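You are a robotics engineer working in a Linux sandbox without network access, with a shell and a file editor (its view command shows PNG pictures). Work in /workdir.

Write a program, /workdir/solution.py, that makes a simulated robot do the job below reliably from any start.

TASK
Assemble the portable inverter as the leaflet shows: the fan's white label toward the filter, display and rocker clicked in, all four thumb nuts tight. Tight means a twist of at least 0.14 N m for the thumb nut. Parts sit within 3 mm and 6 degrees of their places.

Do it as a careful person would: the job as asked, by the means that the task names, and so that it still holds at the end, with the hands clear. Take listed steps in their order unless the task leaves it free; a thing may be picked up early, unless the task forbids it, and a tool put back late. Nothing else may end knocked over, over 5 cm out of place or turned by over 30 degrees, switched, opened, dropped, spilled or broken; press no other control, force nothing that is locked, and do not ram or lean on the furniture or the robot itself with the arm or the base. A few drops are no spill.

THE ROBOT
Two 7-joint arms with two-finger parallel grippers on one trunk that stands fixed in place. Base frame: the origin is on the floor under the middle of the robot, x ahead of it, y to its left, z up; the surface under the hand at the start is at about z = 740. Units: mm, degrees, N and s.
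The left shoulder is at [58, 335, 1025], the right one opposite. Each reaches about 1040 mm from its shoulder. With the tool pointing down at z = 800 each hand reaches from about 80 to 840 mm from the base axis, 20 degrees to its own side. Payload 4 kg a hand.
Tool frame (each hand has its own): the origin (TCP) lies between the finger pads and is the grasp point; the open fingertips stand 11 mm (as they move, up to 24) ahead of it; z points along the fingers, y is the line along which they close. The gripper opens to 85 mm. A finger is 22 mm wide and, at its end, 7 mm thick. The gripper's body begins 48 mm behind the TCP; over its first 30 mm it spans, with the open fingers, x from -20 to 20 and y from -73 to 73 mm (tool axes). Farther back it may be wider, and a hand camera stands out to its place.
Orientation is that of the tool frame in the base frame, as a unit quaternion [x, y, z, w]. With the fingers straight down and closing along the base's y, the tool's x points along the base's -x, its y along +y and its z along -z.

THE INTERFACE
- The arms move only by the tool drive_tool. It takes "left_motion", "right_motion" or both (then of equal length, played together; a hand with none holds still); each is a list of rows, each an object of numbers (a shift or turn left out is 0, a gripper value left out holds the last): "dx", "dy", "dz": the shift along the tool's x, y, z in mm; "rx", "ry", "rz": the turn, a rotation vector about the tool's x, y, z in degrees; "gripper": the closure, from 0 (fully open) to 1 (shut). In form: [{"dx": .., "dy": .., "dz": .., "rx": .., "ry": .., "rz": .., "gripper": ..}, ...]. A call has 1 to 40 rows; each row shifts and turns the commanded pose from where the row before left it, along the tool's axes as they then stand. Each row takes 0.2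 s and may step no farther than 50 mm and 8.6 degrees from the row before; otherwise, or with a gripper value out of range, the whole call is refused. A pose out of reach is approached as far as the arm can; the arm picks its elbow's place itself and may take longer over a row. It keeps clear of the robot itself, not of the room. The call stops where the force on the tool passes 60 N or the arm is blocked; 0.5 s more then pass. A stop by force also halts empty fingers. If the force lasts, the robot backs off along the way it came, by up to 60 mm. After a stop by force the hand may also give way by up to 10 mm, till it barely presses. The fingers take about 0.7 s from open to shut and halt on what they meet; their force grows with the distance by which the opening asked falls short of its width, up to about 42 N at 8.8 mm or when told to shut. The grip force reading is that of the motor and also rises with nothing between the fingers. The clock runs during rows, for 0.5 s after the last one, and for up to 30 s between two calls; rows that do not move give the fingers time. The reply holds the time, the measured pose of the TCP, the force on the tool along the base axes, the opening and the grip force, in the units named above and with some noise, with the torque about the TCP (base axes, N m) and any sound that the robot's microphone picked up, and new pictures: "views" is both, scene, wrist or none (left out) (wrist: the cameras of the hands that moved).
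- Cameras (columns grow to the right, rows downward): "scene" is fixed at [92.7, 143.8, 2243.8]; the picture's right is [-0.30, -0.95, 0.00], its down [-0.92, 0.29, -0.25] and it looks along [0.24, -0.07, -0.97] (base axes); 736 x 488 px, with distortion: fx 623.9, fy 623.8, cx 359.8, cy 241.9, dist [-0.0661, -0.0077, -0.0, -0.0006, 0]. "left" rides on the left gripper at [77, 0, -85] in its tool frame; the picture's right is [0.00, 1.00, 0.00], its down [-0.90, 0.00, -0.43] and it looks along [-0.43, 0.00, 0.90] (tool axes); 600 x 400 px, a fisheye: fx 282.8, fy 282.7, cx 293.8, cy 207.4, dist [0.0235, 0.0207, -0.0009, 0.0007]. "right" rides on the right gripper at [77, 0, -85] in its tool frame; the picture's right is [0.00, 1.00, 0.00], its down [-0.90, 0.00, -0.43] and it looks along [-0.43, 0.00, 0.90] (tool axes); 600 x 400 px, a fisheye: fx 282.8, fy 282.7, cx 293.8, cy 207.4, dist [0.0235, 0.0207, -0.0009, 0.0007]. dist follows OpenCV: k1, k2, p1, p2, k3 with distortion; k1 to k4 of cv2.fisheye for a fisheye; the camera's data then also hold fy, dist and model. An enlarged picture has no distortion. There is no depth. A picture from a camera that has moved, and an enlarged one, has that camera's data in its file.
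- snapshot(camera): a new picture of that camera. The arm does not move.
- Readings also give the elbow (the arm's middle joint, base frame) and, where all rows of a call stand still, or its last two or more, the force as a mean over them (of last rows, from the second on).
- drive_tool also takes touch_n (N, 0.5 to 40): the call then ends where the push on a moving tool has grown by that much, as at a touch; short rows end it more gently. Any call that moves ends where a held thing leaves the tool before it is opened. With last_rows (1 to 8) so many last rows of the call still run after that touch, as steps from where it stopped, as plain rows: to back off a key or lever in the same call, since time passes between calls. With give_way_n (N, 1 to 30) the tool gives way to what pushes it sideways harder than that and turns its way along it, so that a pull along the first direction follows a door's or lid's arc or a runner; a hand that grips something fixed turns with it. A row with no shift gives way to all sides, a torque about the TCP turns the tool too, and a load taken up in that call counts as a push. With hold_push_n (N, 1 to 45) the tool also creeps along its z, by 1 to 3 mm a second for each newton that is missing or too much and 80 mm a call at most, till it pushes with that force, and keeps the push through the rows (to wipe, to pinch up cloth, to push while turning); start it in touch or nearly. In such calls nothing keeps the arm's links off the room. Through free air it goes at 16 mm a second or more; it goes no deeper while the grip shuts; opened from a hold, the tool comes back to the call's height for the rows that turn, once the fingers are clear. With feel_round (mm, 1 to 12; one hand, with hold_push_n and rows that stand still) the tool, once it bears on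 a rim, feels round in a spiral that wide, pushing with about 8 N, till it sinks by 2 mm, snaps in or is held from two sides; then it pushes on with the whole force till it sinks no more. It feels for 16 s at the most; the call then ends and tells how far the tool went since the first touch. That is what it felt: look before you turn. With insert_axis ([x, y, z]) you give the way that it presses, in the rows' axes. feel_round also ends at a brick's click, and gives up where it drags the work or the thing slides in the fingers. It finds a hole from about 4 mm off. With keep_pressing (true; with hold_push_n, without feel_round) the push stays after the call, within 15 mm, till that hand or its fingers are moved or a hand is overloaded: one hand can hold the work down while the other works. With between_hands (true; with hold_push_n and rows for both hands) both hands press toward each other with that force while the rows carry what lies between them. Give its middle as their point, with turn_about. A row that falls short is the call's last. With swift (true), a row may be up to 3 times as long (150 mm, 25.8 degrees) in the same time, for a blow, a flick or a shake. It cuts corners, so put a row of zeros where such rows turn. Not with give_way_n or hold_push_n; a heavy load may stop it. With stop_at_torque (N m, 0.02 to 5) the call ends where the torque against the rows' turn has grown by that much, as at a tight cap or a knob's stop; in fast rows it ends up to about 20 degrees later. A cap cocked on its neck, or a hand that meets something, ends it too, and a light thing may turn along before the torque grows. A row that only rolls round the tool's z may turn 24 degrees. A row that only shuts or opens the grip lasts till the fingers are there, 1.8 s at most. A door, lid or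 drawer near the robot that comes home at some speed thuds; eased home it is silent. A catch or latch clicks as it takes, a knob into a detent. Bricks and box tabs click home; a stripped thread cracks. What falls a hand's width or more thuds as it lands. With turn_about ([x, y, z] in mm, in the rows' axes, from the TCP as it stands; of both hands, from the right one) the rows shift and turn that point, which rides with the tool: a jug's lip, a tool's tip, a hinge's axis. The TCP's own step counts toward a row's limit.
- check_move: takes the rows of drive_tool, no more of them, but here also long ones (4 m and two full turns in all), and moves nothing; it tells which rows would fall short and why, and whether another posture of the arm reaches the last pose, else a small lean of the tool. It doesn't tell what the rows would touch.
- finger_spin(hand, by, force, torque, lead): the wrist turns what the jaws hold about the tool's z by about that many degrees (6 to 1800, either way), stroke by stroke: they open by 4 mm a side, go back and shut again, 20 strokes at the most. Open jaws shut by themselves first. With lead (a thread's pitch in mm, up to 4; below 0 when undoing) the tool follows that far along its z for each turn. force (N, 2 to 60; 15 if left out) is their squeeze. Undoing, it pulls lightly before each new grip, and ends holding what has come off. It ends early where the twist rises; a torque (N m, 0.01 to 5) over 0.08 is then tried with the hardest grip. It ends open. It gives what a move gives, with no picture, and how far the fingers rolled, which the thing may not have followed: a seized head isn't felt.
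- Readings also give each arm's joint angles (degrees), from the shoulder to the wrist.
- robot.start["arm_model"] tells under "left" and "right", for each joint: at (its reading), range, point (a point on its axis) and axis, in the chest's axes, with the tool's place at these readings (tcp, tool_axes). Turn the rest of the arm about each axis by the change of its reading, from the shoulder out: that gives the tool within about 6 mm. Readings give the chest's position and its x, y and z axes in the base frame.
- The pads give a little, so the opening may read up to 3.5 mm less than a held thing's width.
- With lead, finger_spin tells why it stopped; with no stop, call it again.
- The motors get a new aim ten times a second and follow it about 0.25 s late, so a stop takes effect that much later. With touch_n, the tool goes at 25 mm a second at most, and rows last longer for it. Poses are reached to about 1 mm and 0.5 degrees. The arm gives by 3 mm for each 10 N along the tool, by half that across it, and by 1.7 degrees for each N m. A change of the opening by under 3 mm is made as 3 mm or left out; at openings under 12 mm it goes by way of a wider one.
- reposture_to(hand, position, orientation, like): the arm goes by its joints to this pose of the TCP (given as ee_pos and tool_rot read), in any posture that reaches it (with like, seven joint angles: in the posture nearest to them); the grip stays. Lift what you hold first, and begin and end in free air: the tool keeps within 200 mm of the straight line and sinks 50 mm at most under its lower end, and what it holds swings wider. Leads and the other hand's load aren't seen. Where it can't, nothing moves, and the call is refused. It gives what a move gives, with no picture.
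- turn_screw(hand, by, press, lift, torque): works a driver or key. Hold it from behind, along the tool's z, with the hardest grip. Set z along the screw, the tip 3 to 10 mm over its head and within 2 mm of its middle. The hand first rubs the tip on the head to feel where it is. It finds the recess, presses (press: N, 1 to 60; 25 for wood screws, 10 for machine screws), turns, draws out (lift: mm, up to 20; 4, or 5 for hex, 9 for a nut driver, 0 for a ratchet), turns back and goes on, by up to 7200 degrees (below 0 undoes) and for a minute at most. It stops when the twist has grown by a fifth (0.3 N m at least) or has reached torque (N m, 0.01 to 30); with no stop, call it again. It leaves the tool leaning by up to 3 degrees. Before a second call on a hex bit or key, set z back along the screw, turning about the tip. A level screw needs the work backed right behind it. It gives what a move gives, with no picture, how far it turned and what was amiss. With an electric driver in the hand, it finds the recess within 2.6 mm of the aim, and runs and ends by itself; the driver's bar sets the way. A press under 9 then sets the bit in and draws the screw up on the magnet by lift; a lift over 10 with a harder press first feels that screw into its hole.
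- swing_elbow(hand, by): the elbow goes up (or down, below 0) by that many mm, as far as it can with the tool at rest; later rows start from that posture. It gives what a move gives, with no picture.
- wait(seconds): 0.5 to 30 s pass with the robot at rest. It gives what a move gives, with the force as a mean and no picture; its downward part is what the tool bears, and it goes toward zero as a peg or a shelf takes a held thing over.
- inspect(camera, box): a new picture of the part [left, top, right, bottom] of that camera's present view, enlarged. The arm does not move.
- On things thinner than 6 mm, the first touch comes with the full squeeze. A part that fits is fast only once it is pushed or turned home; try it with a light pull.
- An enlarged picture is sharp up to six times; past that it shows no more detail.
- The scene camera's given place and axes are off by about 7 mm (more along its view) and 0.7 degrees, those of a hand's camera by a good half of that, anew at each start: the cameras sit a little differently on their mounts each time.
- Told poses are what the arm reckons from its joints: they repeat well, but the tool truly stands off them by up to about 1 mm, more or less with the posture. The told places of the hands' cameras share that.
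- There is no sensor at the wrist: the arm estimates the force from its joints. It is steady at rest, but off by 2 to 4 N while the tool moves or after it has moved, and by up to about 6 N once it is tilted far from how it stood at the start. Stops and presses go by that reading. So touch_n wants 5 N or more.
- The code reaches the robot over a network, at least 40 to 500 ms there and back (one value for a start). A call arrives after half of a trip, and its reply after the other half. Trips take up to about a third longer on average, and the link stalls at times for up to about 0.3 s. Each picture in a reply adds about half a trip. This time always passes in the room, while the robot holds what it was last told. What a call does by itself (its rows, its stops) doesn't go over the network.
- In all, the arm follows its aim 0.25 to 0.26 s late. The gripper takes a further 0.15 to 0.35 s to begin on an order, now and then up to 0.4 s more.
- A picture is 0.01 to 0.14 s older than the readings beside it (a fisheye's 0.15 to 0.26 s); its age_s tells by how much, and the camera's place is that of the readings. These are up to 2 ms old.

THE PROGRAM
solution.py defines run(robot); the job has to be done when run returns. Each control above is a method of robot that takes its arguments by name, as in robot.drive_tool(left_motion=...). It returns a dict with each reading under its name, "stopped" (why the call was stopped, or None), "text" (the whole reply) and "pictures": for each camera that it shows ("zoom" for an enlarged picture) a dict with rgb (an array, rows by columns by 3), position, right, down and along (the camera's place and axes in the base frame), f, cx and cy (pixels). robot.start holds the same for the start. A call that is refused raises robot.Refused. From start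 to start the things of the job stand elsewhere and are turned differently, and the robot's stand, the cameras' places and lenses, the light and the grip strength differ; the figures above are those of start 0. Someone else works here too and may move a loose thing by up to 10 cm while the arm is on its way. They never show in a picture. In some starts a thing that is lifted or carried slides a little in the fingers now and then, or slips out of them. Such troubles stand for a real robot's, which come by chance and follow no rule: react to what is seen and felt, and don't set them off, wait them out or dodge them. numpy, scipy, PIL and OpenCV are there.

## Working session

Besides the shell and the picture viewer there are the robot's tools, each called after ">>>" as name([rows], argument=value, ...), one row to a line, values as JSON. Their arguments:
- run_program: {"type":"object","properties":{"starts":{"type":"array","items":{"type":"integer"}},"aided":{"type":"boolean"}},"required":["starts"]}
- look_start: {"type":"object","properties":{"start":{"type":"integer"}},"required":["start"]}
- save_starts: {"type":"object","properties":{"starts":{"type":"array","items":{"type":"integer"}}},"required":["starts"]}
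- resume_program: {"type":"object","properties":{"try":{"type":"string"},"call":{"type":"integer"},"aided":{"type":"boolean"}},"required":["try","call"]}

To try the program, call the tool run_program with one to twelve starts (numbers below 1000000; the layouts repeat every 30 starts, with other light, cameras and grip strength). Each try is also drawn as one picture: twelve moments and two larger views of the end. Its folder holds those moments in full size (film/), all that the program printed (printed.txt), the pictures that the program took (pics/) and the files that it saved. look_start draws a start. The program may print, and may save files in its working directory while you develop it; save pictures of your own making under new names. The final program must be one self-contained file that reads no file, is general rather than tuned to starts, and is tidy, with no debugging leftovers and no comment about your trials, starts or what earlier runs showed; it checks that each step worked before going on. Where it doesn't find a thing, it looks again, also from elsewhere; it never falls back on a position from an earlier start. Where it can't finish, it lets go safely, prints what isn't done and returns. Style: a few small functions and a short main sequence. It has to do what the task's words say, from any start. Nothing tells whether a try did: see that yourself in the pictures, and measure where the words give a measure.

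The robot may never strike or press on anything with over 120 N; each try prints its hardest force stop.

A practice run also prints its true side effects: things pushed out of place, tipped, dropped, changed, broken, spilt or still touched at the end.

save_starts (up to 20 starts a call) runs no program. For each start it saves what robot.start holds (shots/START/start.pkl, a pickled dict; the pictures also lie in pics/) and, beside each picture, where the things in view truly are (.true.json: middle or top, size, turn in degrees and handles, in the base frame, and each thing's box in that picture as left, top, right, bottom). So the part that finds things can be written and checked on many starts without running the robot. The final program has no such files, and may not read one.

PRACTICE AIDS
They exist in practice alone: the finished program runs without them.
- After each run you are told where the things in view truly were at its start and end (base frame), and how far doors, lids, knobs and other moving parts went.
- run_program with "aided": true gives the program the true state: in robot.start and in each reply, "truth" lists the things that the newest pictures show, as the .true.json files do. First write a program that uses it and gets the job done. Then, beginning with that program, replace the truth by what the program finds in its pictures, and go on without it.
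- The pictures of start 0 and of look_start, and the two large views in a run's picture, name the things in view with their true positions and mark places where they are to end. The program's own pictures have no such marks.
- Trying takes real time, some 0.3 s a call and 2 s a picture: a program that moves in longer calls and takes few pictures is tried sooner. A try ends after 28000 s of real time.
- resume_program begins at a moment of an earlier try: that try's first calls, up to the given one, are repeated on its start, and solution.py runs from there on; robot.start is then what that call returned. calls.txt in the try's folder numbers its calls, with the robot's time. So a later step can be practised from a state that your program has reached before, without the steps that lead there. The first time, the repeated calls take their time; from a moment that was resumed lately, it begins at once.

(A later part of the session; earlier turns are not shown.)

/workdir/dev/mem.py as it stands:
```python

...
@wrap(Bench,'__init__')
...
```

```bash
cd /workdir && cat src/g_plan.py
```

```text
# ---------------------------------------------------------------- choosing grips

PLAY = 9  # the fingers come and go this much wider than the thing
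THIN = 6  # rims under this can be pinched at a slant
SMALL = 35  # things under this radius may be taken off the pads' middle
APPROACH, LIFT = 28, 35
MOST_TILT = 62


@dataclass(eq=False)
class Grip:
    pose: np.ndarray  # of the tool, in the thing's frame
    width: float
    cost: float


@dataclass
class Hold:
    """A grip by an arm on a thing at a pose; where the hand leans, the thing swings into line as it is lifted."""
    arm: Arm
    grip: Grip
    pose: np.ndarray
    lean: float
    cost: float = math.inf

    def tool(self):
        """The tool's pose in the thing's frame."""
        rising_tip = shift(0, -np.sign(self.lean) * self.grip.width / 2, 18)
        return self.grip.pose @ moved(np.eye(4), rising_tip, (0, 0, 0, self.lean, 0, 0))

    @property
    def width(self):
        return self.grip.width + 12 * math.tan(math.radians(abs(self.lean))) * (self.grip.width < THIN)


@functools.cache
def grips_of(shape):
    """All grips on the shape's pinches, from every side where the hand clears the shape."""
    grips, small = {}, shape.radius < SMALL
    for pinch, quarter, side in itertools.product(shape.pinches, range(0, 360, 90), SIDES):
        closing, axes = side * np.eye(3)[pinch.axis], shift(*pinch.point)
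        along = turn(*closing * quarter)[:3, (pinch.axis + 1) % 3]
        axes[:3, :3] = np.stack([np.cross(closing, along), closing, along], 1)
        for slant, aside in itertools.product(range(-45, 46, 15), (0, 7, -7) if small else (0,)):
            cos, _, sin, _ = turn(y=slant)[0]
            depth = (pinch.depth + aside * sin - 11 * abs(sin)) / cos
            pose = axes @ turn(y=slant) @ shift(aside, 0, depth - tip_z(pinch.width))
            cost = pinch.cost + abs(aside) + abs(slant) / 5 * (pinch.width < THIN)
            if (depth > -1 or not small) and not rubs(shape, pose, pinch.width):
                for same in (symmetry @ pose for symmetry in shape.symmetries):
                    grips[tuple(np.round(same + 1e-4, 2).flat)] = Grip(same, pinch.width, cost)
    return list(grips.values())


def grip_in(arm):
    """The grip that a hand now has on its load."""
    return Grip(inverse(arm.hold), arm.grip.width, arm.grip.cost)


def open_hand(width):
    return hand_shape(min(85, round(width + PLAY)))


def rubs(shape, tool, width):
    """Whether the open hand meets the very shape that it is to grip."""
    return gap(tool, open_hand(width), [(np.eye(4), shape)]) < 0.5


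def crowding(bench, thing, hold):
    """A cost for the neighbours of an open hand; inf where it doesn't fit or has no way there."""
    arm, tool, hand, obstacles = hold.arm, hold.pose @ hold.tool, open_hand(hold.width), bench.pairs(thing) + bench.room
    if gap(tool, hand, [(np.eye(4), bench.table)]) < 0.3:
        return math.inf
    clearance, before = gap(tool, hand, obstacles, 8), tool @ shift(z=-APPROACH)
    way_down = [(0, obstacles), (40, obstacles), *((z, [(hold.pose, thing.shape)]) for z in (7, 14, 24, 40))]
    if clearance < 0.3 or any(gap(shift(z=z) @ before, hand, others, 1) < 0.3 for z, others in way_down):
        return math.inf
    above = [bench.drawn_in(arm, shift(z=z) @ before) for z in (110, 170)]
    tall = [(bench.other(arm).parking, hand_shape(85)), *bench.room]
    if arm.strain(tool, before, above[0]) == math.inf or min(gap(pose, hand_shape(85), tall) for pose in above) < 10:
        return math.inf
    misses = sum(apart(missed, tool)[0] < 15 and abs(missed[:, 1] @ tool[:, 1]) > 0.9 for missed in bench.missed)
    across = max(0, -arm.sign * apply(tool, (0, 0, -WRIST_TO_TCP))[1] - 50)
    return (8 - clearance) / 2 + 8 * misses + across / 60


def holds_at(bench, thing, poses, among=None, headroom=50, most_tilt=MOST_TILT, most_cost=math.inf, leans=(0,)):
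    """For each arm and grip, the cheapest hold on the thing at any of these poses."""
    holds = {}
    for arm, grip in itertools.product(bench.arms, grips_of(thing.shape)) if among is None else among:
        options = [Hold(arm, grip, pose, lean) for pose in poses for lean in leans
                   if grip.cost <= most_cost and (abs(lean) <= 8 or grip.width < THIN)
                   and arccos(-pose[2, :3] @ grip.pose[:3, :3] @ turn(x=lean)[:3, 2]) <= most_tilt]
        for hold in options:
            tool = hold.pose @ hold.tool
            strain = arm.strain(tool, shift(z=headroom) @ tool)
            hold.cost = grip.cost / 2 + strain + (arccos(-tool[2, 2]) / 15) ** 1.5 + abs(hold.lean)
        for hold in sorted((hold for hold in options if hold.cost < math.inf), key=lambda hold: hold.cost):
            hold.cost += crowding(bench, thing, hold)
            if hold.cost < math.inf and not (hold.lean and rubs(thing.shape, hold.tool, hold.width)):
                holds[arm, grip] = hold
                break
    return holds


def takes_of(bench, thing):
    """The holds on a thing where it lies; the hand may lean to get there, on a thin rim even far."""
    return holds_at(bench, thing, [thing.pose], headroom=LIFT, leans=(-4, 4, *range(-56, 57, 8)))


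def best_carry(takes, gives):
    """The cheapest (cost, take, give) with one arm and grip, or None."""
    def carry(take, give):
        first, last = (take.arm.posture(hold.pose @ hold.tool) for hold in (take, give))
        travel = np.abs(last - first).max() / 120 + np.abs(first - take.arm.joints).max() / 300
        return take.cost + give.cost + travel, take, give

    return min((carry(takes[key], gives[key]) for key in takes if key in gives), key=lambda way: way[0], default=None)


def easiest(holds):
    return min(holds.values(), key=lambda hold: hold.cost, default=None)


def cheapest(holds, count):
    """The best few holds of each arm."""
    ranked = sorted(holds, key=lambda key: holds[key].cost)
    return {key: holds[key] for side in ("right", "left")
            for key in [key for key in ranked if key[0].side == side][:count]}


def free_spots(bench, thing, rest):
    """Poses for the thing on the open table, the roomy ones between the arms first."""
    open_table = bench.open_table & ~footprint(bench.pairs(thing))
    room = ndimage.distance_transform_edt(open_table) * CELL
    merit = 4 * np.minimum(room, max(70, thing.shape.radius)) - np.linalg.norm(GRID - MIDDLE, axis=2)
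    for _ in range(8):
        place = GRID[np.unravel_index(merit.argmax(), merit.shape)]
        merit[np.linalg.norm(GRID - place, axis=2) < 60] = -np.inf
        poses = [thing.shape.lying(rest, *place, yaw) for yaw in range(0, 360, 30)]
        yield [pose for pose in poses if open_table[footprint([(pose, thing.shape)], 15)].all()]


def best_relay(bench, thing, takes, gives):
    """A carry to a spot on the table from where another carry reaches the goal, or None."""
    rest, gives = thing.shape.rests[0], cheapest(gives, 8)
    from_above = {key: take for key, take in takes.items() if arccos(-rest[2] @ take.grip.pose[:, 2]) <= MOST_TILT}
    takes = cheapest(from_above, 16)
    for poses in free_spots(bench, thing, rest):
        relays = []
        for pose in poses:
            second = best_carry(holds_at(bench, thing, [pose], gives), gives)
            first = second and best_carry(takes, holds_at(bench, thing, [pose], takes))
            if first:
                relays.append((first[0] + second[0], *first[1:]))
        if relays:
            return min(relays, key=lambda way: way[0])
    return None


def best_tipping(bench, thing, takes):
    """A carry that brings the thing to just over the table a quarter turn nearer to upright, or None."""
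    for rest in (rest for rest in thing.shape.rests if rest[2, 2] > thing.pose[2, 2] + 0.5):
        for poses in free_spots(bench, thing, rest):
            facing_an_arm = [shift(z=9) @ pose for pose in poses if abs(pose[0, 2]) < 0.3]
            if carry := best_carry(takes, holds_at(bench, thing, facing_an_arm, takes)):
                return carry
    return None


def meeting_pose(bench, thing, take, give):
    """The pose of the thing in the air at which both arms reach their grips best, or None."""
    def tools(pose):
        return [(hold.arm, pose @ hold.grip.pose) for hold in (take, give)]

    def cost(pose):
        if sum(arm.sign * apply(tool, (0, 0, -WRIST_TO_TCP))[1] for arm, tool in tools(pose)) < 260:
            return math.inf
        return sum(2 * arm.strain(tool, tool @ shift(z=-90)) + 3 * (1 + tool[2, 2]) ** 2 for arm, tool in tools(pose))

    turns = Rotation.random(500, 0).as_rotvec(degrees=True)
    poses = [shift(x, y, 1010) @ turn(*spin) @ shift(*-thing.shape.middle)
             for x, y in ((430, 0), (520, 0), (480, 70)) for spin in turns]
    for pose in itertools.takewhile(lambda pose: cost(pose) < 12, sorted(poses, key=cost)):
        waiting = [(arm, tool @ shift(z=-130)) for arm, tool in tools(pose)]
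        if all(arm.posture(tool) is not None and gap(tool, hand_shape(85), bench.room) > 15 for arm, tool in waiting):
            return pose
    return None


def passing_gap(take, give):
    """The least clearance between two hands on one thing, as either comes or goes."""
    return min(gap(one.grip.pose @ shift(z=-back), hand, [(other.grip.pose, hand_shape(other.grip.width))], 12)
               for one, other in ((take, give), (give, take))
               for back, hand in ((0, hand_shape(one.grip.width)), (90, hand_shape(85)), (130, hand_shape(85)),
                                  *((z, open_hand(one.grip.width)) for z in (0, 20, 50))))


def best_handover(bench, thing, takes, gives):
    """The cheapest (take, give, meeting pose) with two hands that are not face to face, or None."""
    pairs = [(take, give) for take in takes.values() for give in cheapest(gives, 12).values()
             if take.arm is not give.arm and arccos(take.grip.pose[:, 2] @ give.grip.pose[:, 2]) < 140]
    clear = (pair for pair in sorted(pairs, key=lambda pair: pair[0].cost + pair[1].cost) if passing_gap(*pair) > 4)
    ranked = sorted(itertools.islice(clear, 60), key=lambda pair: pair[0].cost + pair[1].cost - passing_gap(*pair) / 3)
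    for take, give in ranked[:20]:
        pose = meeting_pose(bench, thing, take, give)
        if pose is not None:
            return take, give, pose
    return None
```

```bash
cd /workdir && cat src/h_steps.py
```

```text
# ---------------------------------------------------------------- handling things

PITCH = 0.8
TWIST = 0.25  # N m, well over the 0.14 that count as tight


def close_on(thing, hold):
    arm, grip = hold.arm, hold.grip
    arm.open_to(grip.width - 10)
    if not max(1, grip.width - 4) < arm.opening < hold.width + 2:
        raise Trouble(f"the fingers did not close on the {thing.name}")
    drawn_out = 11 * (1 - math.cos(math.radians(hold.lean)))  # as it swings into line
    arm.load, arm.grip, arm.hold = thing, grip, shift(z=drawn_out) @ inverse(grip.pose)


def let_go(arm):
    """Opens a little and backs off."""
    arm.load = None
    arm.open_to(arm.opening + PLAY)
    arm.move_to(arm.pose @ shift(z=-APPROACH), 10)


def look_at(bench, arm, thing, spans, close=False):
    """Measures a thing before it is gripped; from close by it is enough that its colours are still there."""
    planned, others = thing.pose, bench.pairs(thing)
    view = arm.view(thing.centre, thing.shape.radius + (12 if close else 25))
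    try:
        if visible_marks(view, thing.shape, planned, others).sum() > 25:
            bench.refit(thing, [view], *spans(3 if close else 8))
    except Trouble:
        if not close or likeness([view], thing.shape, planned, others) < 0.65:
            raise
    if apart(planned, thing.pose)[1] > 10:
        thing.doubted = False
        raise Misjudged(f"the {thing.name} lies another way than it seemed")


def reach_for(bench, thing, hold, spans):
    """Closes in on a thing that the hand is facing, looking at it on the way, and grips it."""
    arm, tool = hold.arm, hold.tool
    look_at(bench, arm, thing, spans)
    arm.open_to(hold.width + PLAY)
    arm.move_to(thing.pose @ tool @ shift(z=-APPROACH), 18)
    look_at(bench, arm, thing, spans, close=True)
    arm.move_to(thing.pose @ tool @ shift(z=3 - APPROACH))
    arm.feel_to(thing.pose @ tool, 4)
    if apart(arm.pose, thing.pose @ tool)[0] > 1.5:
        raise Trouble(f"something is in the way of the {thing.name}")
    close_on(thing, hold)


def take_hold(bench, thing, take):
    tool = thing.pose @ take.tool
    bench.park(bench.other(take.arm))
    bench.missed.append(tool)
    bench.travel(take.arm, tool @ shift(z=-APPROACH))
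    thing.doubted = True
    reach_for(bench, thing, take, lambda mm: [bench.spans(thing, thing.pose, mm)])
    thing.doubted = False
    bench.missed.pop()


def unscrew(arm):
    """Spins a nut off its stud, and ends holding it."""
    nut, arm.load = arm.load, None
    for _ in range(6):
        arm.call("finger_spin", hand=arm.side, by=-1800, lead=-PITCH, torque=2 * TWIST)
        if arm.opening < arm.grip.width + 2:
            arm.load, nut.pose = nut, arm.pose @ arm.hold
            return
    raise Trouble("the nut does not come off")


def comes_free(bench, arm):
    """Lifts a load that touches the chassis off it; if the chassis comes along, it is set down again."""
    def steadiness():
        view = bench.other(arm).view(chassis.centre, 150)
        view.block(*arm.bodies()[0])
        return fit([view], chassis.shape, chassis.pose, flat(6, 2), bench.pairs(chassis)).support

    chassis, caught = bench.chassis, arm.pose
    if bench.gap_to_chassis(arm.load) > 2:
        return True
    before = steadiness()
    arm.move_to(shift(z=25) @ caught, 4)
    if steadiness() > 0.75 * before - 0.03:
        return True
    arm.feel_to(caught)
    return False


def pick_up(bench, thing, take):
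    arm = take.arm
    take_hold(bench, thing, take)
    lifted = shift(z=LIFT) @ arm.aim
    if thing.name == "nut" and bench.gap_to_chassis(thing) < -2.5:
        unscrew(arm)
    if not comes_free(bench, arm):
        if apply(thing.pose, thing.shape.corners)[:, 2].min() < TABLE_Z + 3:  # its rim lies under the chassis
            arm.feel_to(shift(*20 * unit((thing.centre - bench.chassis.centre)[:2])) @ arm.aim, touch=15)
        let_go(arm)
        raise Trouble(f"the {thing.name} sticks in the chassis")
    arm.move_to(lifted, 7)


def measure_load(bench, arm, views):
    """Finds how the thing sits in the fingers now; it slides and swings mostly along the pads."""
    pads, rock = arm.pose @ shift(z=tip_z(arm.opening) - 5), 2 * (arm.grip.width > THIN)
    bench.refit(arm.load, views, (8, 0.7, 8, rock, 14, rock), (20, 1, 20, 15, 40, 15), pivot=pads)
    arm.hold = inverse(arm.pose) @ arm.load.pose


def put_down(bench, arm, pose):
    """Lowers the load until it touches, and lets go."""
    thing = arm.load
    pose = shift(z=TABLE_Z - apply(pose, thing.shape.corners)[:, 2].min()) @ pose
    bench.travel(arm, pose @ inverse(arm.hold))
    view = arm.view(thing.centre, thing.shape.radius + 15)
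    with contextlib.suppress(Trouble):
        measure_load(bench, arm, [view])
        pose = min((pose @ way for way in (np.eye(4), *thing.shape.twins)), key=lambda way: apart(way, thing.pose)[1])
        arm.move_to(shift(z=25) @ pose @ inverse(arm.hold), 15)
    arm.feel_to(shift(z=-0.5) @ pose @ inverse(arm.hold))
    if not arm.load or thing.pose[2, 3] > pose[2, 3] + thing.shape.radius:
        raise Trouble(f"the {thing.name} did not get to the table")
    let_go(arm)
    thing.pose = pose


def relocate(bench, thing, take, give):
    pick_up(bench, thing, take)
    put_down(bench, give.arm, give.pose)


def hand_over(bench, thing, take, give, meeting):
    giver, taker = take.arm, give.arm
    pick_up(bench, thing, take)
    bench.travel(giver, meeting @ inverse(giver.hold))
    measure_load(bench, giver, [giver.view(thing.centre, thing.shape.radius + 15)])
    between_hands = gap(thing.pose @ give.grip.pose, open_hand(give.width), giver.bodies()[:1])
    if between_hands < 1 or apart(thing.pose, meeting)[1] > 30:
        set_aside(bench, giver)
        return
    bench.travel(taker, thing.pose @ give.grip.pose @ shift(z=-130))
    taker.move_to(thing.pose @ give.grip.pose @ shift(z=-90), 15)
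    reach_for(bench, thing, give, lambda mm: [free(mm, 0), free(mm, 1.5 * mm)])
    let_go(giver)
    giver.move_to(giver.aim @ shift(z=-60))
    bench.park(giver)


def set_aside(bench, arm):
    """Puts the load on a free spot of the table, lying in any way that the hand allows."""
    thing, grip = arm.load, grip_in(arm)
    bench.park(bench.other(arm))
    for rest in (*thing.shape.rests, turn(*rotation_of(thing.pose))):
        for poses in free_spots(bench, thing, rest):
            just_over = [shift(z=4) @ pose for pose in poses]
            for hold in holds_at(bench, thing, just_over, [(arm, grip)], most_tilt=80).values():
                put_down(bench, arm, hold.pose)
                return
    raise Trouble(f"there is no place to put the {thing.name} down")


def slide_chassis(bench, cost):
    """Slides the chassis a little, if there is a free place with a cost under 0."""
    chassis = bench.chassis
    goals = [shift(*turn(z=way)[:3, 0] * mm) @ bench.first_place @ turn(z=yaw)
             for way, mm, yaw in itertools.product(range(0, 360, 20), (20, 30, 38), range(-16, 17, 4))]
    takes = holds_at(bench, chassis, [chassis.pose], headroom=APPROACH, most_tilt=20)
    for goal in sorted(goals, key=lambda goal: cost(goal) + sum(apart(goal, chassis.pose)) / 10):
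        if cost(goal) < 0 and gap(goal, chassis.shape, bench.pairs(chassis) + bench.room) > 15:
            ways = {grip: apart(chassis.pose @ grip.pose, goal @ grip.pose)[0] for grip in grips_of(chassis.shape)}
            leading = [(arm, grip) for arm, grip in takes if ways[grip] > 0.7 * max(ways.values())]
            if carry := best_carry(takes, holds_at(bench, chassis, [goal], leading, headroom=APPROACH)):
                arm = carry[1].arm
                take_hold(bench, chassis, carry[1])
                arm.feel_to(goal @ arm.grip.pose, 2, touch=20)
                let_go(arm)
                bench.refit(chassis, [arm.view(chassis.centre, 150)], flat(10, 6))
                return


def make_room(bench, thing):
    """Moves aside what lies nearest to a thing that no hand gets at: a loose part, or else the chassis."""
    def clearance(pose, shape):
        return gap(thing.pose, thing.shape, [(pose, shape)], 90)

    gaps = {other: clearance(other.pose, other.shape) for other in bench.things
            if other is not thing and other.pose is not None}
    for other in sorted(gaps, key=gaps.get):
        if gaps[other] < 30 and other.name not in ("chassis", "stand") and (take := easiest(takes_of(bench, other))):
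            pick_up(bench, other, take)
            set_aside(bench, take.arm)
            return
    if thing.last is not None and 0 < gaps[bench.chassis] < 70:
        slide_chassis(bench, lambda goal: gaps[bench.chassis] + 15 - clearance(goal, bench.chassis.shape))
    thing.doubted = True
    raise Trouble(f"no hand gets at the {thing.name}")


def next_move(bench, thing, takes, gives):
    """What brings the thing nearer to a hold that suits, by way of the table or from hand to hand; or None."""
    if carry := best_relay(bench, thing, takes, gives):
        return lambda: relocate(bench, thing, *carry[1:])
    spots = (holds_at(bench, thing, poses) for poses in free_spots(bench, thing, thing.shape.rests[0]))
    for holds in itertools.chain([gives], itertools.islice(spots, 2)) if thing.shape.radius > SMALL else []:
        if handover := best_handover(bench, thing, takes, holds):
            return lambda: hand_over(bench, thing, *handover)
    if carry := best_tipping(bench, thing, takes):
        return lambda: relocate(bench, thing, *carry[1:])
    return None


def move_first(bench, thing, takes, gives):
    """What brings the thing, lying as it does, to a spot where there is a next move; or None."""
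    lying = thing.pose
    for poses in itertools.islice(free_spots(bench, thing, turn(*rotation_of(lying))), 5):
        for pose in poses[:1] if thing.shape.round and abs(lying[2, 2]) > 0.9 else poses:
            thing.pose = pose
            carry = best_carry(takes, holds_at(bench, thing, [pose], takes))
            onward = carry and next_move(bench, thing, takes_of(bench, thing), gives)
            thing.pose = lying
            if onward:
                return lambda: relocate(bench, thing, *carry[1:])
    return None


def fetch(bench, thing, goals, **limits):
    """Gets the thing into a hand that can bring it to one of the goals; returns that hold."""
    for _ in range(9):
        if arm := bench.holder(thing):
            for give in holds_at(bench, thing, goals, [(arm, grip_in(arm))], **limits).values():
                return give
            set_aside(bench, arm)
        if thing.pose is None:
            raise Trouble(f"the {thing.name} is not in sight")
        takes, gives = takes_of(bench, thing), holds_at(bench, thing, goals, **limits)
        if not gives:
            raise Trouble(f"no hand gets at the {thing.name}'s place")
        if not takes:
            make_room(bench, thing)
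            continue
        carry = best_carry(takes, gives)
        with contextlib.suppress(Misjudged):
            if carry and carry[1].cost < easiest(takes).cost + 12:
                pick_up(bench, thing, carry[1])
                return carry[2]
            if move := next_move(bench, thing, takes, gives) or move_first(bench, thing, takes, gives):
                move()
            else:
                pick_up(bench, thing, easiest(takes))
    raise Trouble(f"the {thing.name} can't be taken the right way round")
```

```bash
cd /workdir && cat src/i_job.py
```

```text
# ---------------------------------------------------------------- the job

@dataclass
class Seat:
    name: str
    pose: np.ndarray  # in the chassis
    entry: float  # how far above its seat the part first meets something
    short: float = 0.0  # how far above its seat the part is let go
    clicks: bool = False
    most_tilt: float = MOST_TILT  # of the hand
    most_cost: float = math.inf  # of the grip

    def goals(self, chassis, shape):
        return [shift(z=self.short) @ chassis.pose @ self.pose @ symmetry for symmetry in shape.symmetries]

    @property
    def limits(self):
        headroom = max(APPROACH, CLEAR_Z - self.pose[2, 3])
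        return {"headroom": headroom, "most_tilt": self.most_tilt, "most_cost": self.most_cost}


COVER_TOP = 84.0
CLEAR_Z = 107.0  # parts pass over the studs at this height in the chassis
UPRIGHT = {"most_tilt": 6, "most_cost": 0}
UPRIGHT_REACH = 710.0
SEATS = [Seat("rail", shift(-8.03, 39.15, FLOOR_Z), 14),
         Seat("rail", shift(-8.03, -39.15, FLOOR_Z) @ turn(z=180), 14),
         Seat("fan", shift(96.33, 0, FLOOR_Z), 14, most_tilt=20),
         Seat("filter", shift(112.4, 0, FLOOR_Z), 14, short=8.5, most_cost=9),
         Seat("board", shift(-8.03, 0, 13.5), 11),
         Seat("outlet", shift(-STUD_X, 0, FLOOR_Z), 77),
         Seat("louvre", shift(STUD_X, 0, FLOOR_Z), 77),
         Seat("cover", shift(0, 0, COVER_TOP - 77.44), 77),
         Seat("display", shift(-80.25, 0, COVER_TOP - 11.1), 12, clicks=True, **UPRIGHT),
         Seat("rocker", shift(80.2, 0, COVER_TOP - 11.1), 12, clicks=True, **UPRIGHT),
         *(Seat("nut", shift(a * STUD_X, b * STUD_Y, COVER_TOP), 9, short=4.5, **UPRIGHT)
           for a, b in ((1, 1), (-1, -1), (1, -1), (-1, 1)))]


def stud_reach(bench, pose):
    """How far the worst stud is from its nearer shoulder."""
    studs = apply(pose, [seat.pose[:3, 3] for seat in SEATS if seat.name == "nut"])
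    return max(min(math.dist(stud[:2], arm.shoulder[:2]) for arm in bench.arms) for stud in studs)


def draw_near(bench):
    """Slides the chassis nearer if an upright hand can't reach all studs, once there is room."""
    if stud_reach(bench, bench.chassis.pose) > UPRIGHT_REACH and not any(arm.load for arm in bench.arms):
        slide_chassis(bench, lambda goal: max(stud_reach(bench, goal) - UPRIGHT_REACH + 6, -9))


def clear_round(bench, cover, place):
    """Moves aside the small parts that would be hard to get at with the cover in place."""
    for thing in (thing for thing in bench.things if thing.shape.radius < SMALL):
        if thing.pose is not None and gap(thing.pose, thing.shape, [(place, cover.shape)], 90) < 90:
            lying, cover.pose = cover.pose, place
            later = easiest(takes_of(bench, thing))
            cover.pose = lying
            take = easiest(takes_of(bench, thing))
            if take and (not later or later.cost > take.cost + 5):
                pick_up(bench, thing, take)
                set_aside(bench, take.arm)


def side_view(bench, arm, point, radius):
    """The parked hand's view, matched to where the working hand sees the chassis; [] if unclear."""
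    view, chassis = bench.other(arm).view(point, radius), bench.chassis
    view.block(*arm.bodies()[0])
    found = fit([view], chassis.shape, chassis.pose, flat(6, 1), bench.pairs(chassis))
    view.pose = chassis.pose @ inverse(found.pose) @ view.pose
    return [view] if found.support > 0.4 else []


def find_place(bench, arm, seat, place):
    """Carries the part over the chassis and measures where its place is."""
    chassis = bench.chassis
    aside = -170 * np.sign(chassis.pose[0, 1]) * (seat.name == "cover")  # the cover would hide the chassis
    bench.travel(arm, chassis.pose @ shift(y=aside) @ place @ inverse(arm.hold))
    bench.refit(chassis, [arm.view(chassis.centre, 150)], flat(10, 4))
    if seat.name == "nut":  # the cover has some play round the studs
        view = arm.view(apply(chassis.pose @ place, (0, 0, 4)), 20)
        stud = fit([view], stud_shape(), chassis.pose @ place, flat(2, 0), bench.pairs(chassis))
        if stud.support > 0.45:
            return inverse(chassis.pose) @ stud.pose
    return place


def hold_suits(bench, arm, seat, place):
    """Whether the part, which may have slid in the fingers, can be set in as it sits there."""
    slide, swing = apart(arm.hold, inverse(arm.grip.pose))
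    if slide < 3 and swing < 4:
        return True
    goal = shift(z=seat.short) @ bench.chassis.pose @ place
    return seat.most_cost > 0 and bool(holds_at(bench, arm.load, [goal], [(arm, grip_in(arm))], **seat.limits))


def line_up(bench, arm, seat, place):
    """Brings the held part to just over its place in the chassis, by sight; tells whether the hold suits."""
    thing, chassis = arm.load, bench.chassis
    for low in (False, True, True, True):
        view = arm.view(thing.centre, thing.shape.radius + 30)
        in_sight = visible_marks(view, chassis.shape, chassis.pose, bench.pairs(chassis)).sum()
        if low and in_sight > 60 and seat.name not in ("cover", "nut"):
            with contextlib.suppress(Trouble):
                bench.refit(chassis, [view], flat(1.5, 0))
        measure_load(bench, arm, [view, *side_view(bench, arm, (thing.centre + chassis.centre) / 2, 130)])
        if not hold_suits(bench, arm, seat, place):
            return False
        over = shift(z=seat.entry + 4) @ chassis.pose @ place
        off = np.abs(apply(over, thing.shape.corners) - apply(thing.pose, thing.shape.corners)).max()
        if not low:
            arm.move_to(shift(z=CLEAR_Z - place[2, 3]) @ chassis.pose @ place @ inverse(arm.hold), 12)
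        arm.feel_to(over @ inverse(arm.hold), 5)
        if off < 1:
            break
    return True


def work_in(bench, arm, seat, goal):
    """Feels round with a part that has caught, and pushes one that sticks; tells whether it went in straight."""
    thing, low_enough = arm.load, goal[2, 3] + (7.5 if seat.clicks else 2.2)
    if arm.pose[2, 3] < low_enough:
        return True
    for force, feeling in ((16, {}), (12, {"feel_round": 3}), (22, {})):
        entered = arm.pose[2, 3] < goal[2, 3] + seat.entry - seat.short - 2
        if arm.pose[2, 3] > low_enough and (entered or feeling):
            arm.push_down(force, **feeling)
    hold = arm.hold
    with contextlib.suppress(Trouble):
        view = arm.view(thing.centre, thing.shape.radius + 30)
        measure_load(bench, arm, [view, *side_view(bench, arm, thing.centre, 110)])
    if arm.pose[2, 3] > low_enough or arccos(thing.pose[2, :3] @ (goal @ hold)[2, :3]) > 7:
        return False
    arm.hold, thing.pose = hold, arm.pose @ hold
    return True


def lower(bench, arm, seat, place):
    """Lowers the held part into its place; tells whether it went in."""
    goal = shift(z=seat.short) @ bench.chassis.pose @ place @ inverse(arm.hold)
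    entered = max(0.0, seat.entry - seat.short - 6)
    for height, step in ((entered, 1.5), (min(entered, 10), 4), (-1, 1.5)):
        if arm.feel_to(shift(z=height) @ goal, step, touch=10):
            break
    went_in = work_in(bench, arm, seat, goal)
    if went_in and seat.clicks:
        arm.push_down(45)
    return went_in


def press(bench, arm, thing, seat, place):
    """Presses a part home from above, with the fingertips on its rim; returns the arm that did it."""
    seated = bench.chassis.pose @ place
    above = shift(z=APPROACH) @ seated
    holds = holds_at(bench, thing, [above], headroom=0, most_tilt=20, most_cost=6)
    if not holds:
        raise Trouble(f"no hand gets onto the {thing.name}")
    hold = min(holds.values(), key=lambda hold: 5 * hold.cost + sum(apart(above @ hold.grip.pose, hold.arm.pose)) / 40)
    opening, tool = max(0, round(hold.grip.width - 6.5)), above @ hold.grip.pose
    if hold.arm is not arm or apart(tool, arm.pose)[1] > 25:
        arm = hold.arm
        bench.park(bench.other(arm))
        bench.travel(arm, tool)
    arm.move_to(tool, 10)
    arm.open_to(opening)
    clearance = gap(tool, finger_shape(opening), [(thing.pose, thing.shape)])
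    arm.move_to(shift(z=2 - clearance) @ tool, 3)
    for force in (10, 45 if seat.clicks else 30):
        arm.push_down(force)
    if seat.clicks and not bench.clicks:
        arm.feel_to(shift(z=-5) @ arm.aim, 1, touch=10)
    thing.pose = shift(z=max(0, gap(arm.pose, finger_shape(opening), [(seated, thing.shape)]))) @ seated
    arm.move_to(tool, 6)
    return arm


def screw_down(arm, height):
    """Spins the held nut down from a height till the twist stops the hand twice running."""
    nut, arm.load, stops, rolled = arm.load, None, 0, 0
    for _ in range(7):
        reply = arm.call("finger_spin", hand=arm.side, by=1800, lead=PITCH, torque=TWIST)
        stops = stops + 1 if "torque asked" in (reply["stopped"] or "") else 0
        rolled += reply["fingers rolled"]
        if stops >= 2 and reply["fingers rolled"] < 20:
            nut.pose = shift(z=-min(height, PITCH * rolled / 360)) @ nut.pose
            return
    raise Trouble("the nut does not get tight")


def seat_error(bench, arm, thing, place):
    """Looks at a part that was let go; tells how far it is off its place sideways and upward."""
    seated = bench.chassis.pose @ place
    felt_home = thing.pose[2, 3] < seated[2, 3] + 1.2  # touch judges the last millimetres better than sight
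    arm.open_to(60)
    views = [arm.view(thing.centre, thing.shape.radius + 20), *side_view(bench, arm, thing.centre, 110)]
    bench.refit(thing, views, (3, 3, 3, 3, 3, 3), (4, 4, 12, 8, 8, 4), (10, 10, 12, 20, 20, 8))
    off = apply(thing.pose, thing.shape.corners) - apply(seated, thing.shape.corners)
    errors = np.array([np.linalg.norm(off.mean(0)[:2]), (off[:, 2].max() + off[:, 2].mean()) / 2])
    return errors - 2.2 * felt_home


def settle(bench, arm, seat, place):
    """Lets go of the part and presses it while it stands proud; tells whether it sits as it should."""
    thing = arm.load
    if seat.name == "nut":
        screw_down(arm, seat.short)
    let_go(arm)
    for presses in range(3):
        aside, proud = seat_error(bench, arm, thing, place)
        if aside < 2.5 and proud < 1.8 and (bench.clicks or not seat.clicks):
            return True
        if aside > 3 or proud > seat.entry - 2 or seat.name == "nut" or presses == 2:
            return False
        arm = press(bench, arm, thing, seat, place)


def mount(bench, seat):
    chassis = bench.chassis
    draw_near(bench)
    thing = min(bench.named(seat.name), key=lambda it: -1 if bench.holder(it) else math.inf if it.pose is None
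                else apart(it.pose, chassis.pose @ seat.pose)[0])
    if seat.name == "cover" and not bench.holder(thing):
        clear_round(bench, thing, chassis.pose @ seat.pose)
    for _ in range(4):
        give = fetch(bench, thing, seat.goals(chassis, thing.shape), **seat.limits)
        arm = give.arm
        bench.clicks.clear()
        place = find_place(bench, arm, seat, inverse(chassis.pose) @ shift(z=-seat.short) @ give.pose)
        if not line_up(bench, arm, seat, place):
            set_aside(bench, arm)
        elif (lower(bench, arm, seat, place) or not comes_free(bench, arm)) and settle(bench, arm, seat, place):
            bench.build_in(thing, seat.pose)
            return
    raise Trouble(f"the {seat.name} does not sit in its place")


def stand_clear(bench):
    """Takes the hands up and away from whatever they were at; a loose load stays in its hand."""
    for arm in sorted(bench.arms, key=lambda arm: bool(arm.load)):
        with contextlib.suppress(Trouble, arm.robot.Refused):
            stuck = arm.load is bench.chassis or arm.load and not comes_free(bench, arm)
            if stuck or not arm.load and gap(*arm.bodies()[0], bench.pairs()) < 15:
                let_go(arm)
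            bench.park(arm)


def persist(bench, step, tries=8):
    """Does a step; when it goes wrong, looks at everything anew and tries again."""
    for attempt in range(tries):
        try:
            if attempt or bench.first_place is None:
                bench.survey()
            step()
            return True
        except (Trouble, bench.arms[0].robot.Refused) as trouble:
            print(f"Trouble: {trouble}")
            stand_clear(bench)
    return False


def run(robot):
    bench, seats = Bench(robot), list(SEATS)
    while seats and persist(bench, lambda: mount(bench, seats[0])):
        seats.pop(0)
    for arm in bench.arms:
        if arm.load:
            persist(bench, lambda: arm.load and set_aside(bench, arm), tries=2)
    stand_clear(bench)
    print("Not done: " + ", ".join(seat.name for seat in seats) if seats else "The inverter is assembled.")
```

```bash
cd /workdir && cat dev/t_fallen.py; cat dev/slip.py; cat dev/fast.py; cat dev/mem.py; cat dev/ed.py; cat dev/lib.py
```

```text
# offline: can a fallen part be planned into its seat?  python dev/t_fallen.py SEED N [names] ; ONE=seed,i reruns one case
import sys; A=sys.argv[1:]; sys.argv=['x','none']
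exec(open('/workdir/dev/t_plan.py').read())
import io
RESTS=dict(rail=[turn(x=-90),turn(x=90),turn(x=180),turn(x=145),np.eye(4)],fan=[turn(y=90),turn(y=-90),np.eye(4)],filter=[turn(y=90)],
  outlet=[turn(y=-90),turn(y=76),turn(y=90)],louvre=[turn(y=-90),turn(y=73)],board=[np.eye(4)],cover=[np.eye(4)],
  display=[np.eye(4),turn(x=180),turn(x=71)],rocker=[np.eye(4),turn(x=180),turn(x=72),turn(y=73),turn(y=158)],nut=[turn(x=180),turn(x=180),turn(x=90),np.eye(4)])
names=A[2:] or list(RESTS); files=sorted(glob.glob('/workdir/dev/states/L*.pkl'))
def case(seed,i):
    rng=np.random.default_rng([seed,i]); f=files[rng.integers(len(files))]; name=names[i%len(names)]
    R=Fake(); b=_B(R); restore(b,pickle.load(open(f,'rb'))); R.bind(b)
    for a in b.arms: b.choose_parking(a)
    ks=[k for k,s in enumerate(SEATS) if s.name==name]; k=ks[rng.integers(len(ks))]
    for s in SEATS[:k]: b.build_in(b.named(s.name)[0],s.pose)
    with contextlib.redirect_stdout(io.StringIO()): draw_near(b); stand_clear(b)
    t=b.named(name)[0]; goal=(b.chassis.pose@SEATS[k].pose)[:2,3]
    if t.pose is None: return
    for o in b.named(name)[1:]: o.name='spare'
    rest=RESTS[name][rng.integers(len(RESTS[name]))]; ground=ndimage.binary_fill_holes(b.open_table)
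    for _ in range(200):
        u=rng.random()**2; p=t.centre[:2]*(1-u)+goal*u+rng.normal(size=2)*25; pose=t.shape.lying(rest,*p,rng.uniform(0,360))
        if gap(pose,t.shape,b.pairs(t)+b.room)>1 and ground[footprint([(pose,t.shape)])].all(): break
    else: return
    t.pose=pose; return b,t,k,f'{seed},{i} {f[-7:-4]} {name} up={pose[2,:3].round(1)} at={p.round()} gap={gap(pose,t.shape,b.pairs(t)+b.room):.0f}'
if A[1]!='0':
  for i in [int(os.environ['ONE'])] if 'ONE' in os.environ else range(int(A[1])):
    c=case(int(A[0]),i)
    if not c: continue
    b,t,k,tag=c; o=io.StringIO()
    with contextlib.redirect_stdout(o):
        try:
            for _ in range(4):
                try: mount(b,SEATS[k]); res='ok'; break
                except Trouble as e:
                    if 'drawn out' not in str(e) or _==3: raise
                    tag+=' DRAG'; stand_clear(b); b.open_table|=footprint(b.pairs(),12)
        except Trouble as e: res='FAIL '+str(e)+' @'+'>'.join(f.name for f in traceback.extract_tb(e.__traceback__)[-4:])
    s=o.getvalue(); print(res,tag,'n=%d'%s.count('['+'r')+'+%d'%s.count('[l'),'!!'*('!!' in s),s if 'ONE' in os.environ else '',flush=True)

# practice only: lets parts fall over their place
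Dev.rng=None; Dev.left={}
SLIPS=dict(rail=3,fan=1,filter=1)
LAST=4
@wrap(None,'line_up')
def _(old,b,arm,seat,place):
    if Dev.rng is None: Dev.rng=np.random.default_rng(int(abs(arm.robot.start['left_ee_pos'][0]*10+arm.robot.start['right_ee_pos'][2]*1000)))
    i=[s is seat for s in SEATS].index(True); thing=arm.load
    if Dev.left.setdefault(i,SLIPS.get(seat.name,0))<=0: return old(b,arm,seat,place)
    Dev.left[i]-=1; measure_load(b,arm,[arm.view(thing.centre,thing.shape.radius+30)])
    top=CLEAR_Z-place[2,3]; h=Dev.rng.uniform(seat.entry+4,top+45); off=Dev.rng.normal(size=3)*(h>top)*(12,18,6)
    pose=b.chassis.pose@shift(*off[:2])@place@turn(z=off[2])@inverse(arm.hold)
    arm.move_to(shift(z=max(h,top))@pose,12); arm.feel_to(shift(z=h)@pose,5)
    print('DROP',thing.name,round(h),thing.centre); arm.load=None; thing.lose(); pickle.dump(thing.last,open(f'last_{Dev.n}.pkl','wb')); arm.open_to(arm.opening+7)
    raise Trouble(f'the {thing.name} was let fall')
@wrap(None,'persist')
def _(old,b,step,tries=5):
    Dev.k+=1
    return old(b,step,tries) and Dev.k<LAST
@wrap(Bench,'hunt')
def _(old,b,thing,views):
    p=old(b,thing,views)
    if p is None and thing.last is not None: raise RuntimeError('not found')
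    return p

# nuts are only started
def screw_down(arm,h):
    arm.load=None; arm.call("finger_spin", hand=arm.side, by=170, lead=0.8, torque=TWIST)
@wrap(None,'seat_error')
def _(old,b,arm,thing,place):
    e=old(b,arm,thing,place); return (e[0],e[1]-5*(thing.name=='nut'))

import resource
for _n in ('identify','hunt','search_fallen','best_hint','survey'):
    @wrap(Bench,_n)
    def _(old,*a,_n=_n):
        r=old(*a); print('MEM',_n,rss(),round(time.process_time())); return r
@wrap(Bench,'__init__')
def _(old,b,r):
    old(b,r); print('LIMITS',[(n,resource.getrlimit(getattr(resource,n))) for n in ('RLIMIT_AS','RLIMIT_CPU','RLIMIT_DATA')],rss())
def sub(f,*pairs):
    import glob
    f=f if '/' in f else glob.glob('/workdir/src/'+f+'*')[0]; s=open(f).read()
    for a,b in zip(pairs[::2],pairs[1::2]):
        assert a in s,(f,a); s=s.replace(a,b)
    open(f,'w').write(s)
def cut(f,a,b,new):
    import glob
    f=f if '/' in f else glob.glob('/workdir/src/'+f+'*')[0]; s=open(f).read()
    i=s.index(a); j=s.index(b,i+1) if b else len(s); open(f,'w').write(s[:i]+new+s[j:])
import sys,glob,pickle,time,os,json
sys.path.insert(0,'/workdir/dev')
exec(compile(''.join(open(f).read() for f in sorted(glob.glob('/workdir/src/*.py'))),'/workdir/solution.py','exec'))
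from mont import mont
from reach import truth
np.set_printoptions(precision=2,suppress=True,linewidth=200)
def P6(x): return shift(*x[:3])@turn(*x[3:])
def V6(T): return np.r_[T[:3,3],rotation_of(T)]
def overlay(view,items,g=0.7,others=()):
    im=np.ascontiguousarray((255*(view.image[...,::-1]/255)**g).astype('u1'))
    for k,(pose,shape) in enumerate(items):
        P,W=marks_from(view,shape,pose); s=visible_marks(view,shape,pose,others)
        a=view.project(P[s]); t=unit(view.project(P[s]+0.1*W[s])-a)
        for u,v in zip(a,t): cv2.line(im,tuple(((u-2.5*v)*16).astype(int)),tuple(((u+2.5*v)*16).astype(int)),[(0,0,255),(0,255,0),(255,0,255),(0,255,255)][k%4],1,cv2.LINE_AA,4)
    return np.ascontiguousarray(im[::-1,::-1])
NAMES={'inverter chassis':'chassis','board rail':'rail','tested circuit board':'board','case fan':'fan','air filter':'filter','louvred end plate':'louvre','outlet end plate':'outlet','inverter cover':'cover','thumb nut':'nut','display module':'display','power rocker':'rocker','plate stand':'stand'}
from shots import start as shot_start
def unpickle(f):
    f=open(f,'rb'); out=[]
    while True:
        try: out.append(pickle.load(f))
        except EOFError: return out
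def rundir(r): return glob.glob(f'/workdir/runs/{r}')[0]
def load_views(r,want=None):
    d=rundir(r); M=unpickle(d+'/views.pkl'); F=sorted(glob.glob(d+'/pics/*zoom.png'),key=lambda f:int(os.path.basename(f).split('_')[0])); V={}
    tint={m['side']:m['tint'] for m in M if m['tint'] is not None}; err={m['side']:m['err'] for m in M}
    st=glob.glob(d+'/state_*.pkl')
    if st:
        for h,a in zip(('right','left'),pickle.load(open(st[0],'rb'))['arms']): tint[h]=a['table_tint']; err[h]=a['mount_error']
    for m,f in zip(M,F[-len(M):]):
        if want and not want(m): continue
        v=View(dict(rgb=cv2.imread(f)[...,::-1],f=m['f'],cx=m['c'][0],cy=m['c'][1]),m['pose']@inverse(m['err'])@err[m['side']],tint.get(m['side']))
        if m['box'] not in PAD_BOXES: v.block(m['tool'],finger_shape(round(m['opening'])))
        v.m=m; V[m['n']]=v
    return V
def states(r): return sorted(int(f.split('_')[-1][:-4]) for f in glob.glob(rundir(r)+'/state_*.pkl'))
class FakeRobot: start=shot_start(0)
def load_bench(r,n=None):
    S=pickle.load(open(f'{rundir(r)}/state_{n or states(r)[0]}.pkl','rb')); b=Bench(FakeRobot); restore(b,S); return b
exec(open('/workdir/dev/restore.py').read())
exec(open('/workdir/dev/meas.py').read())
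```

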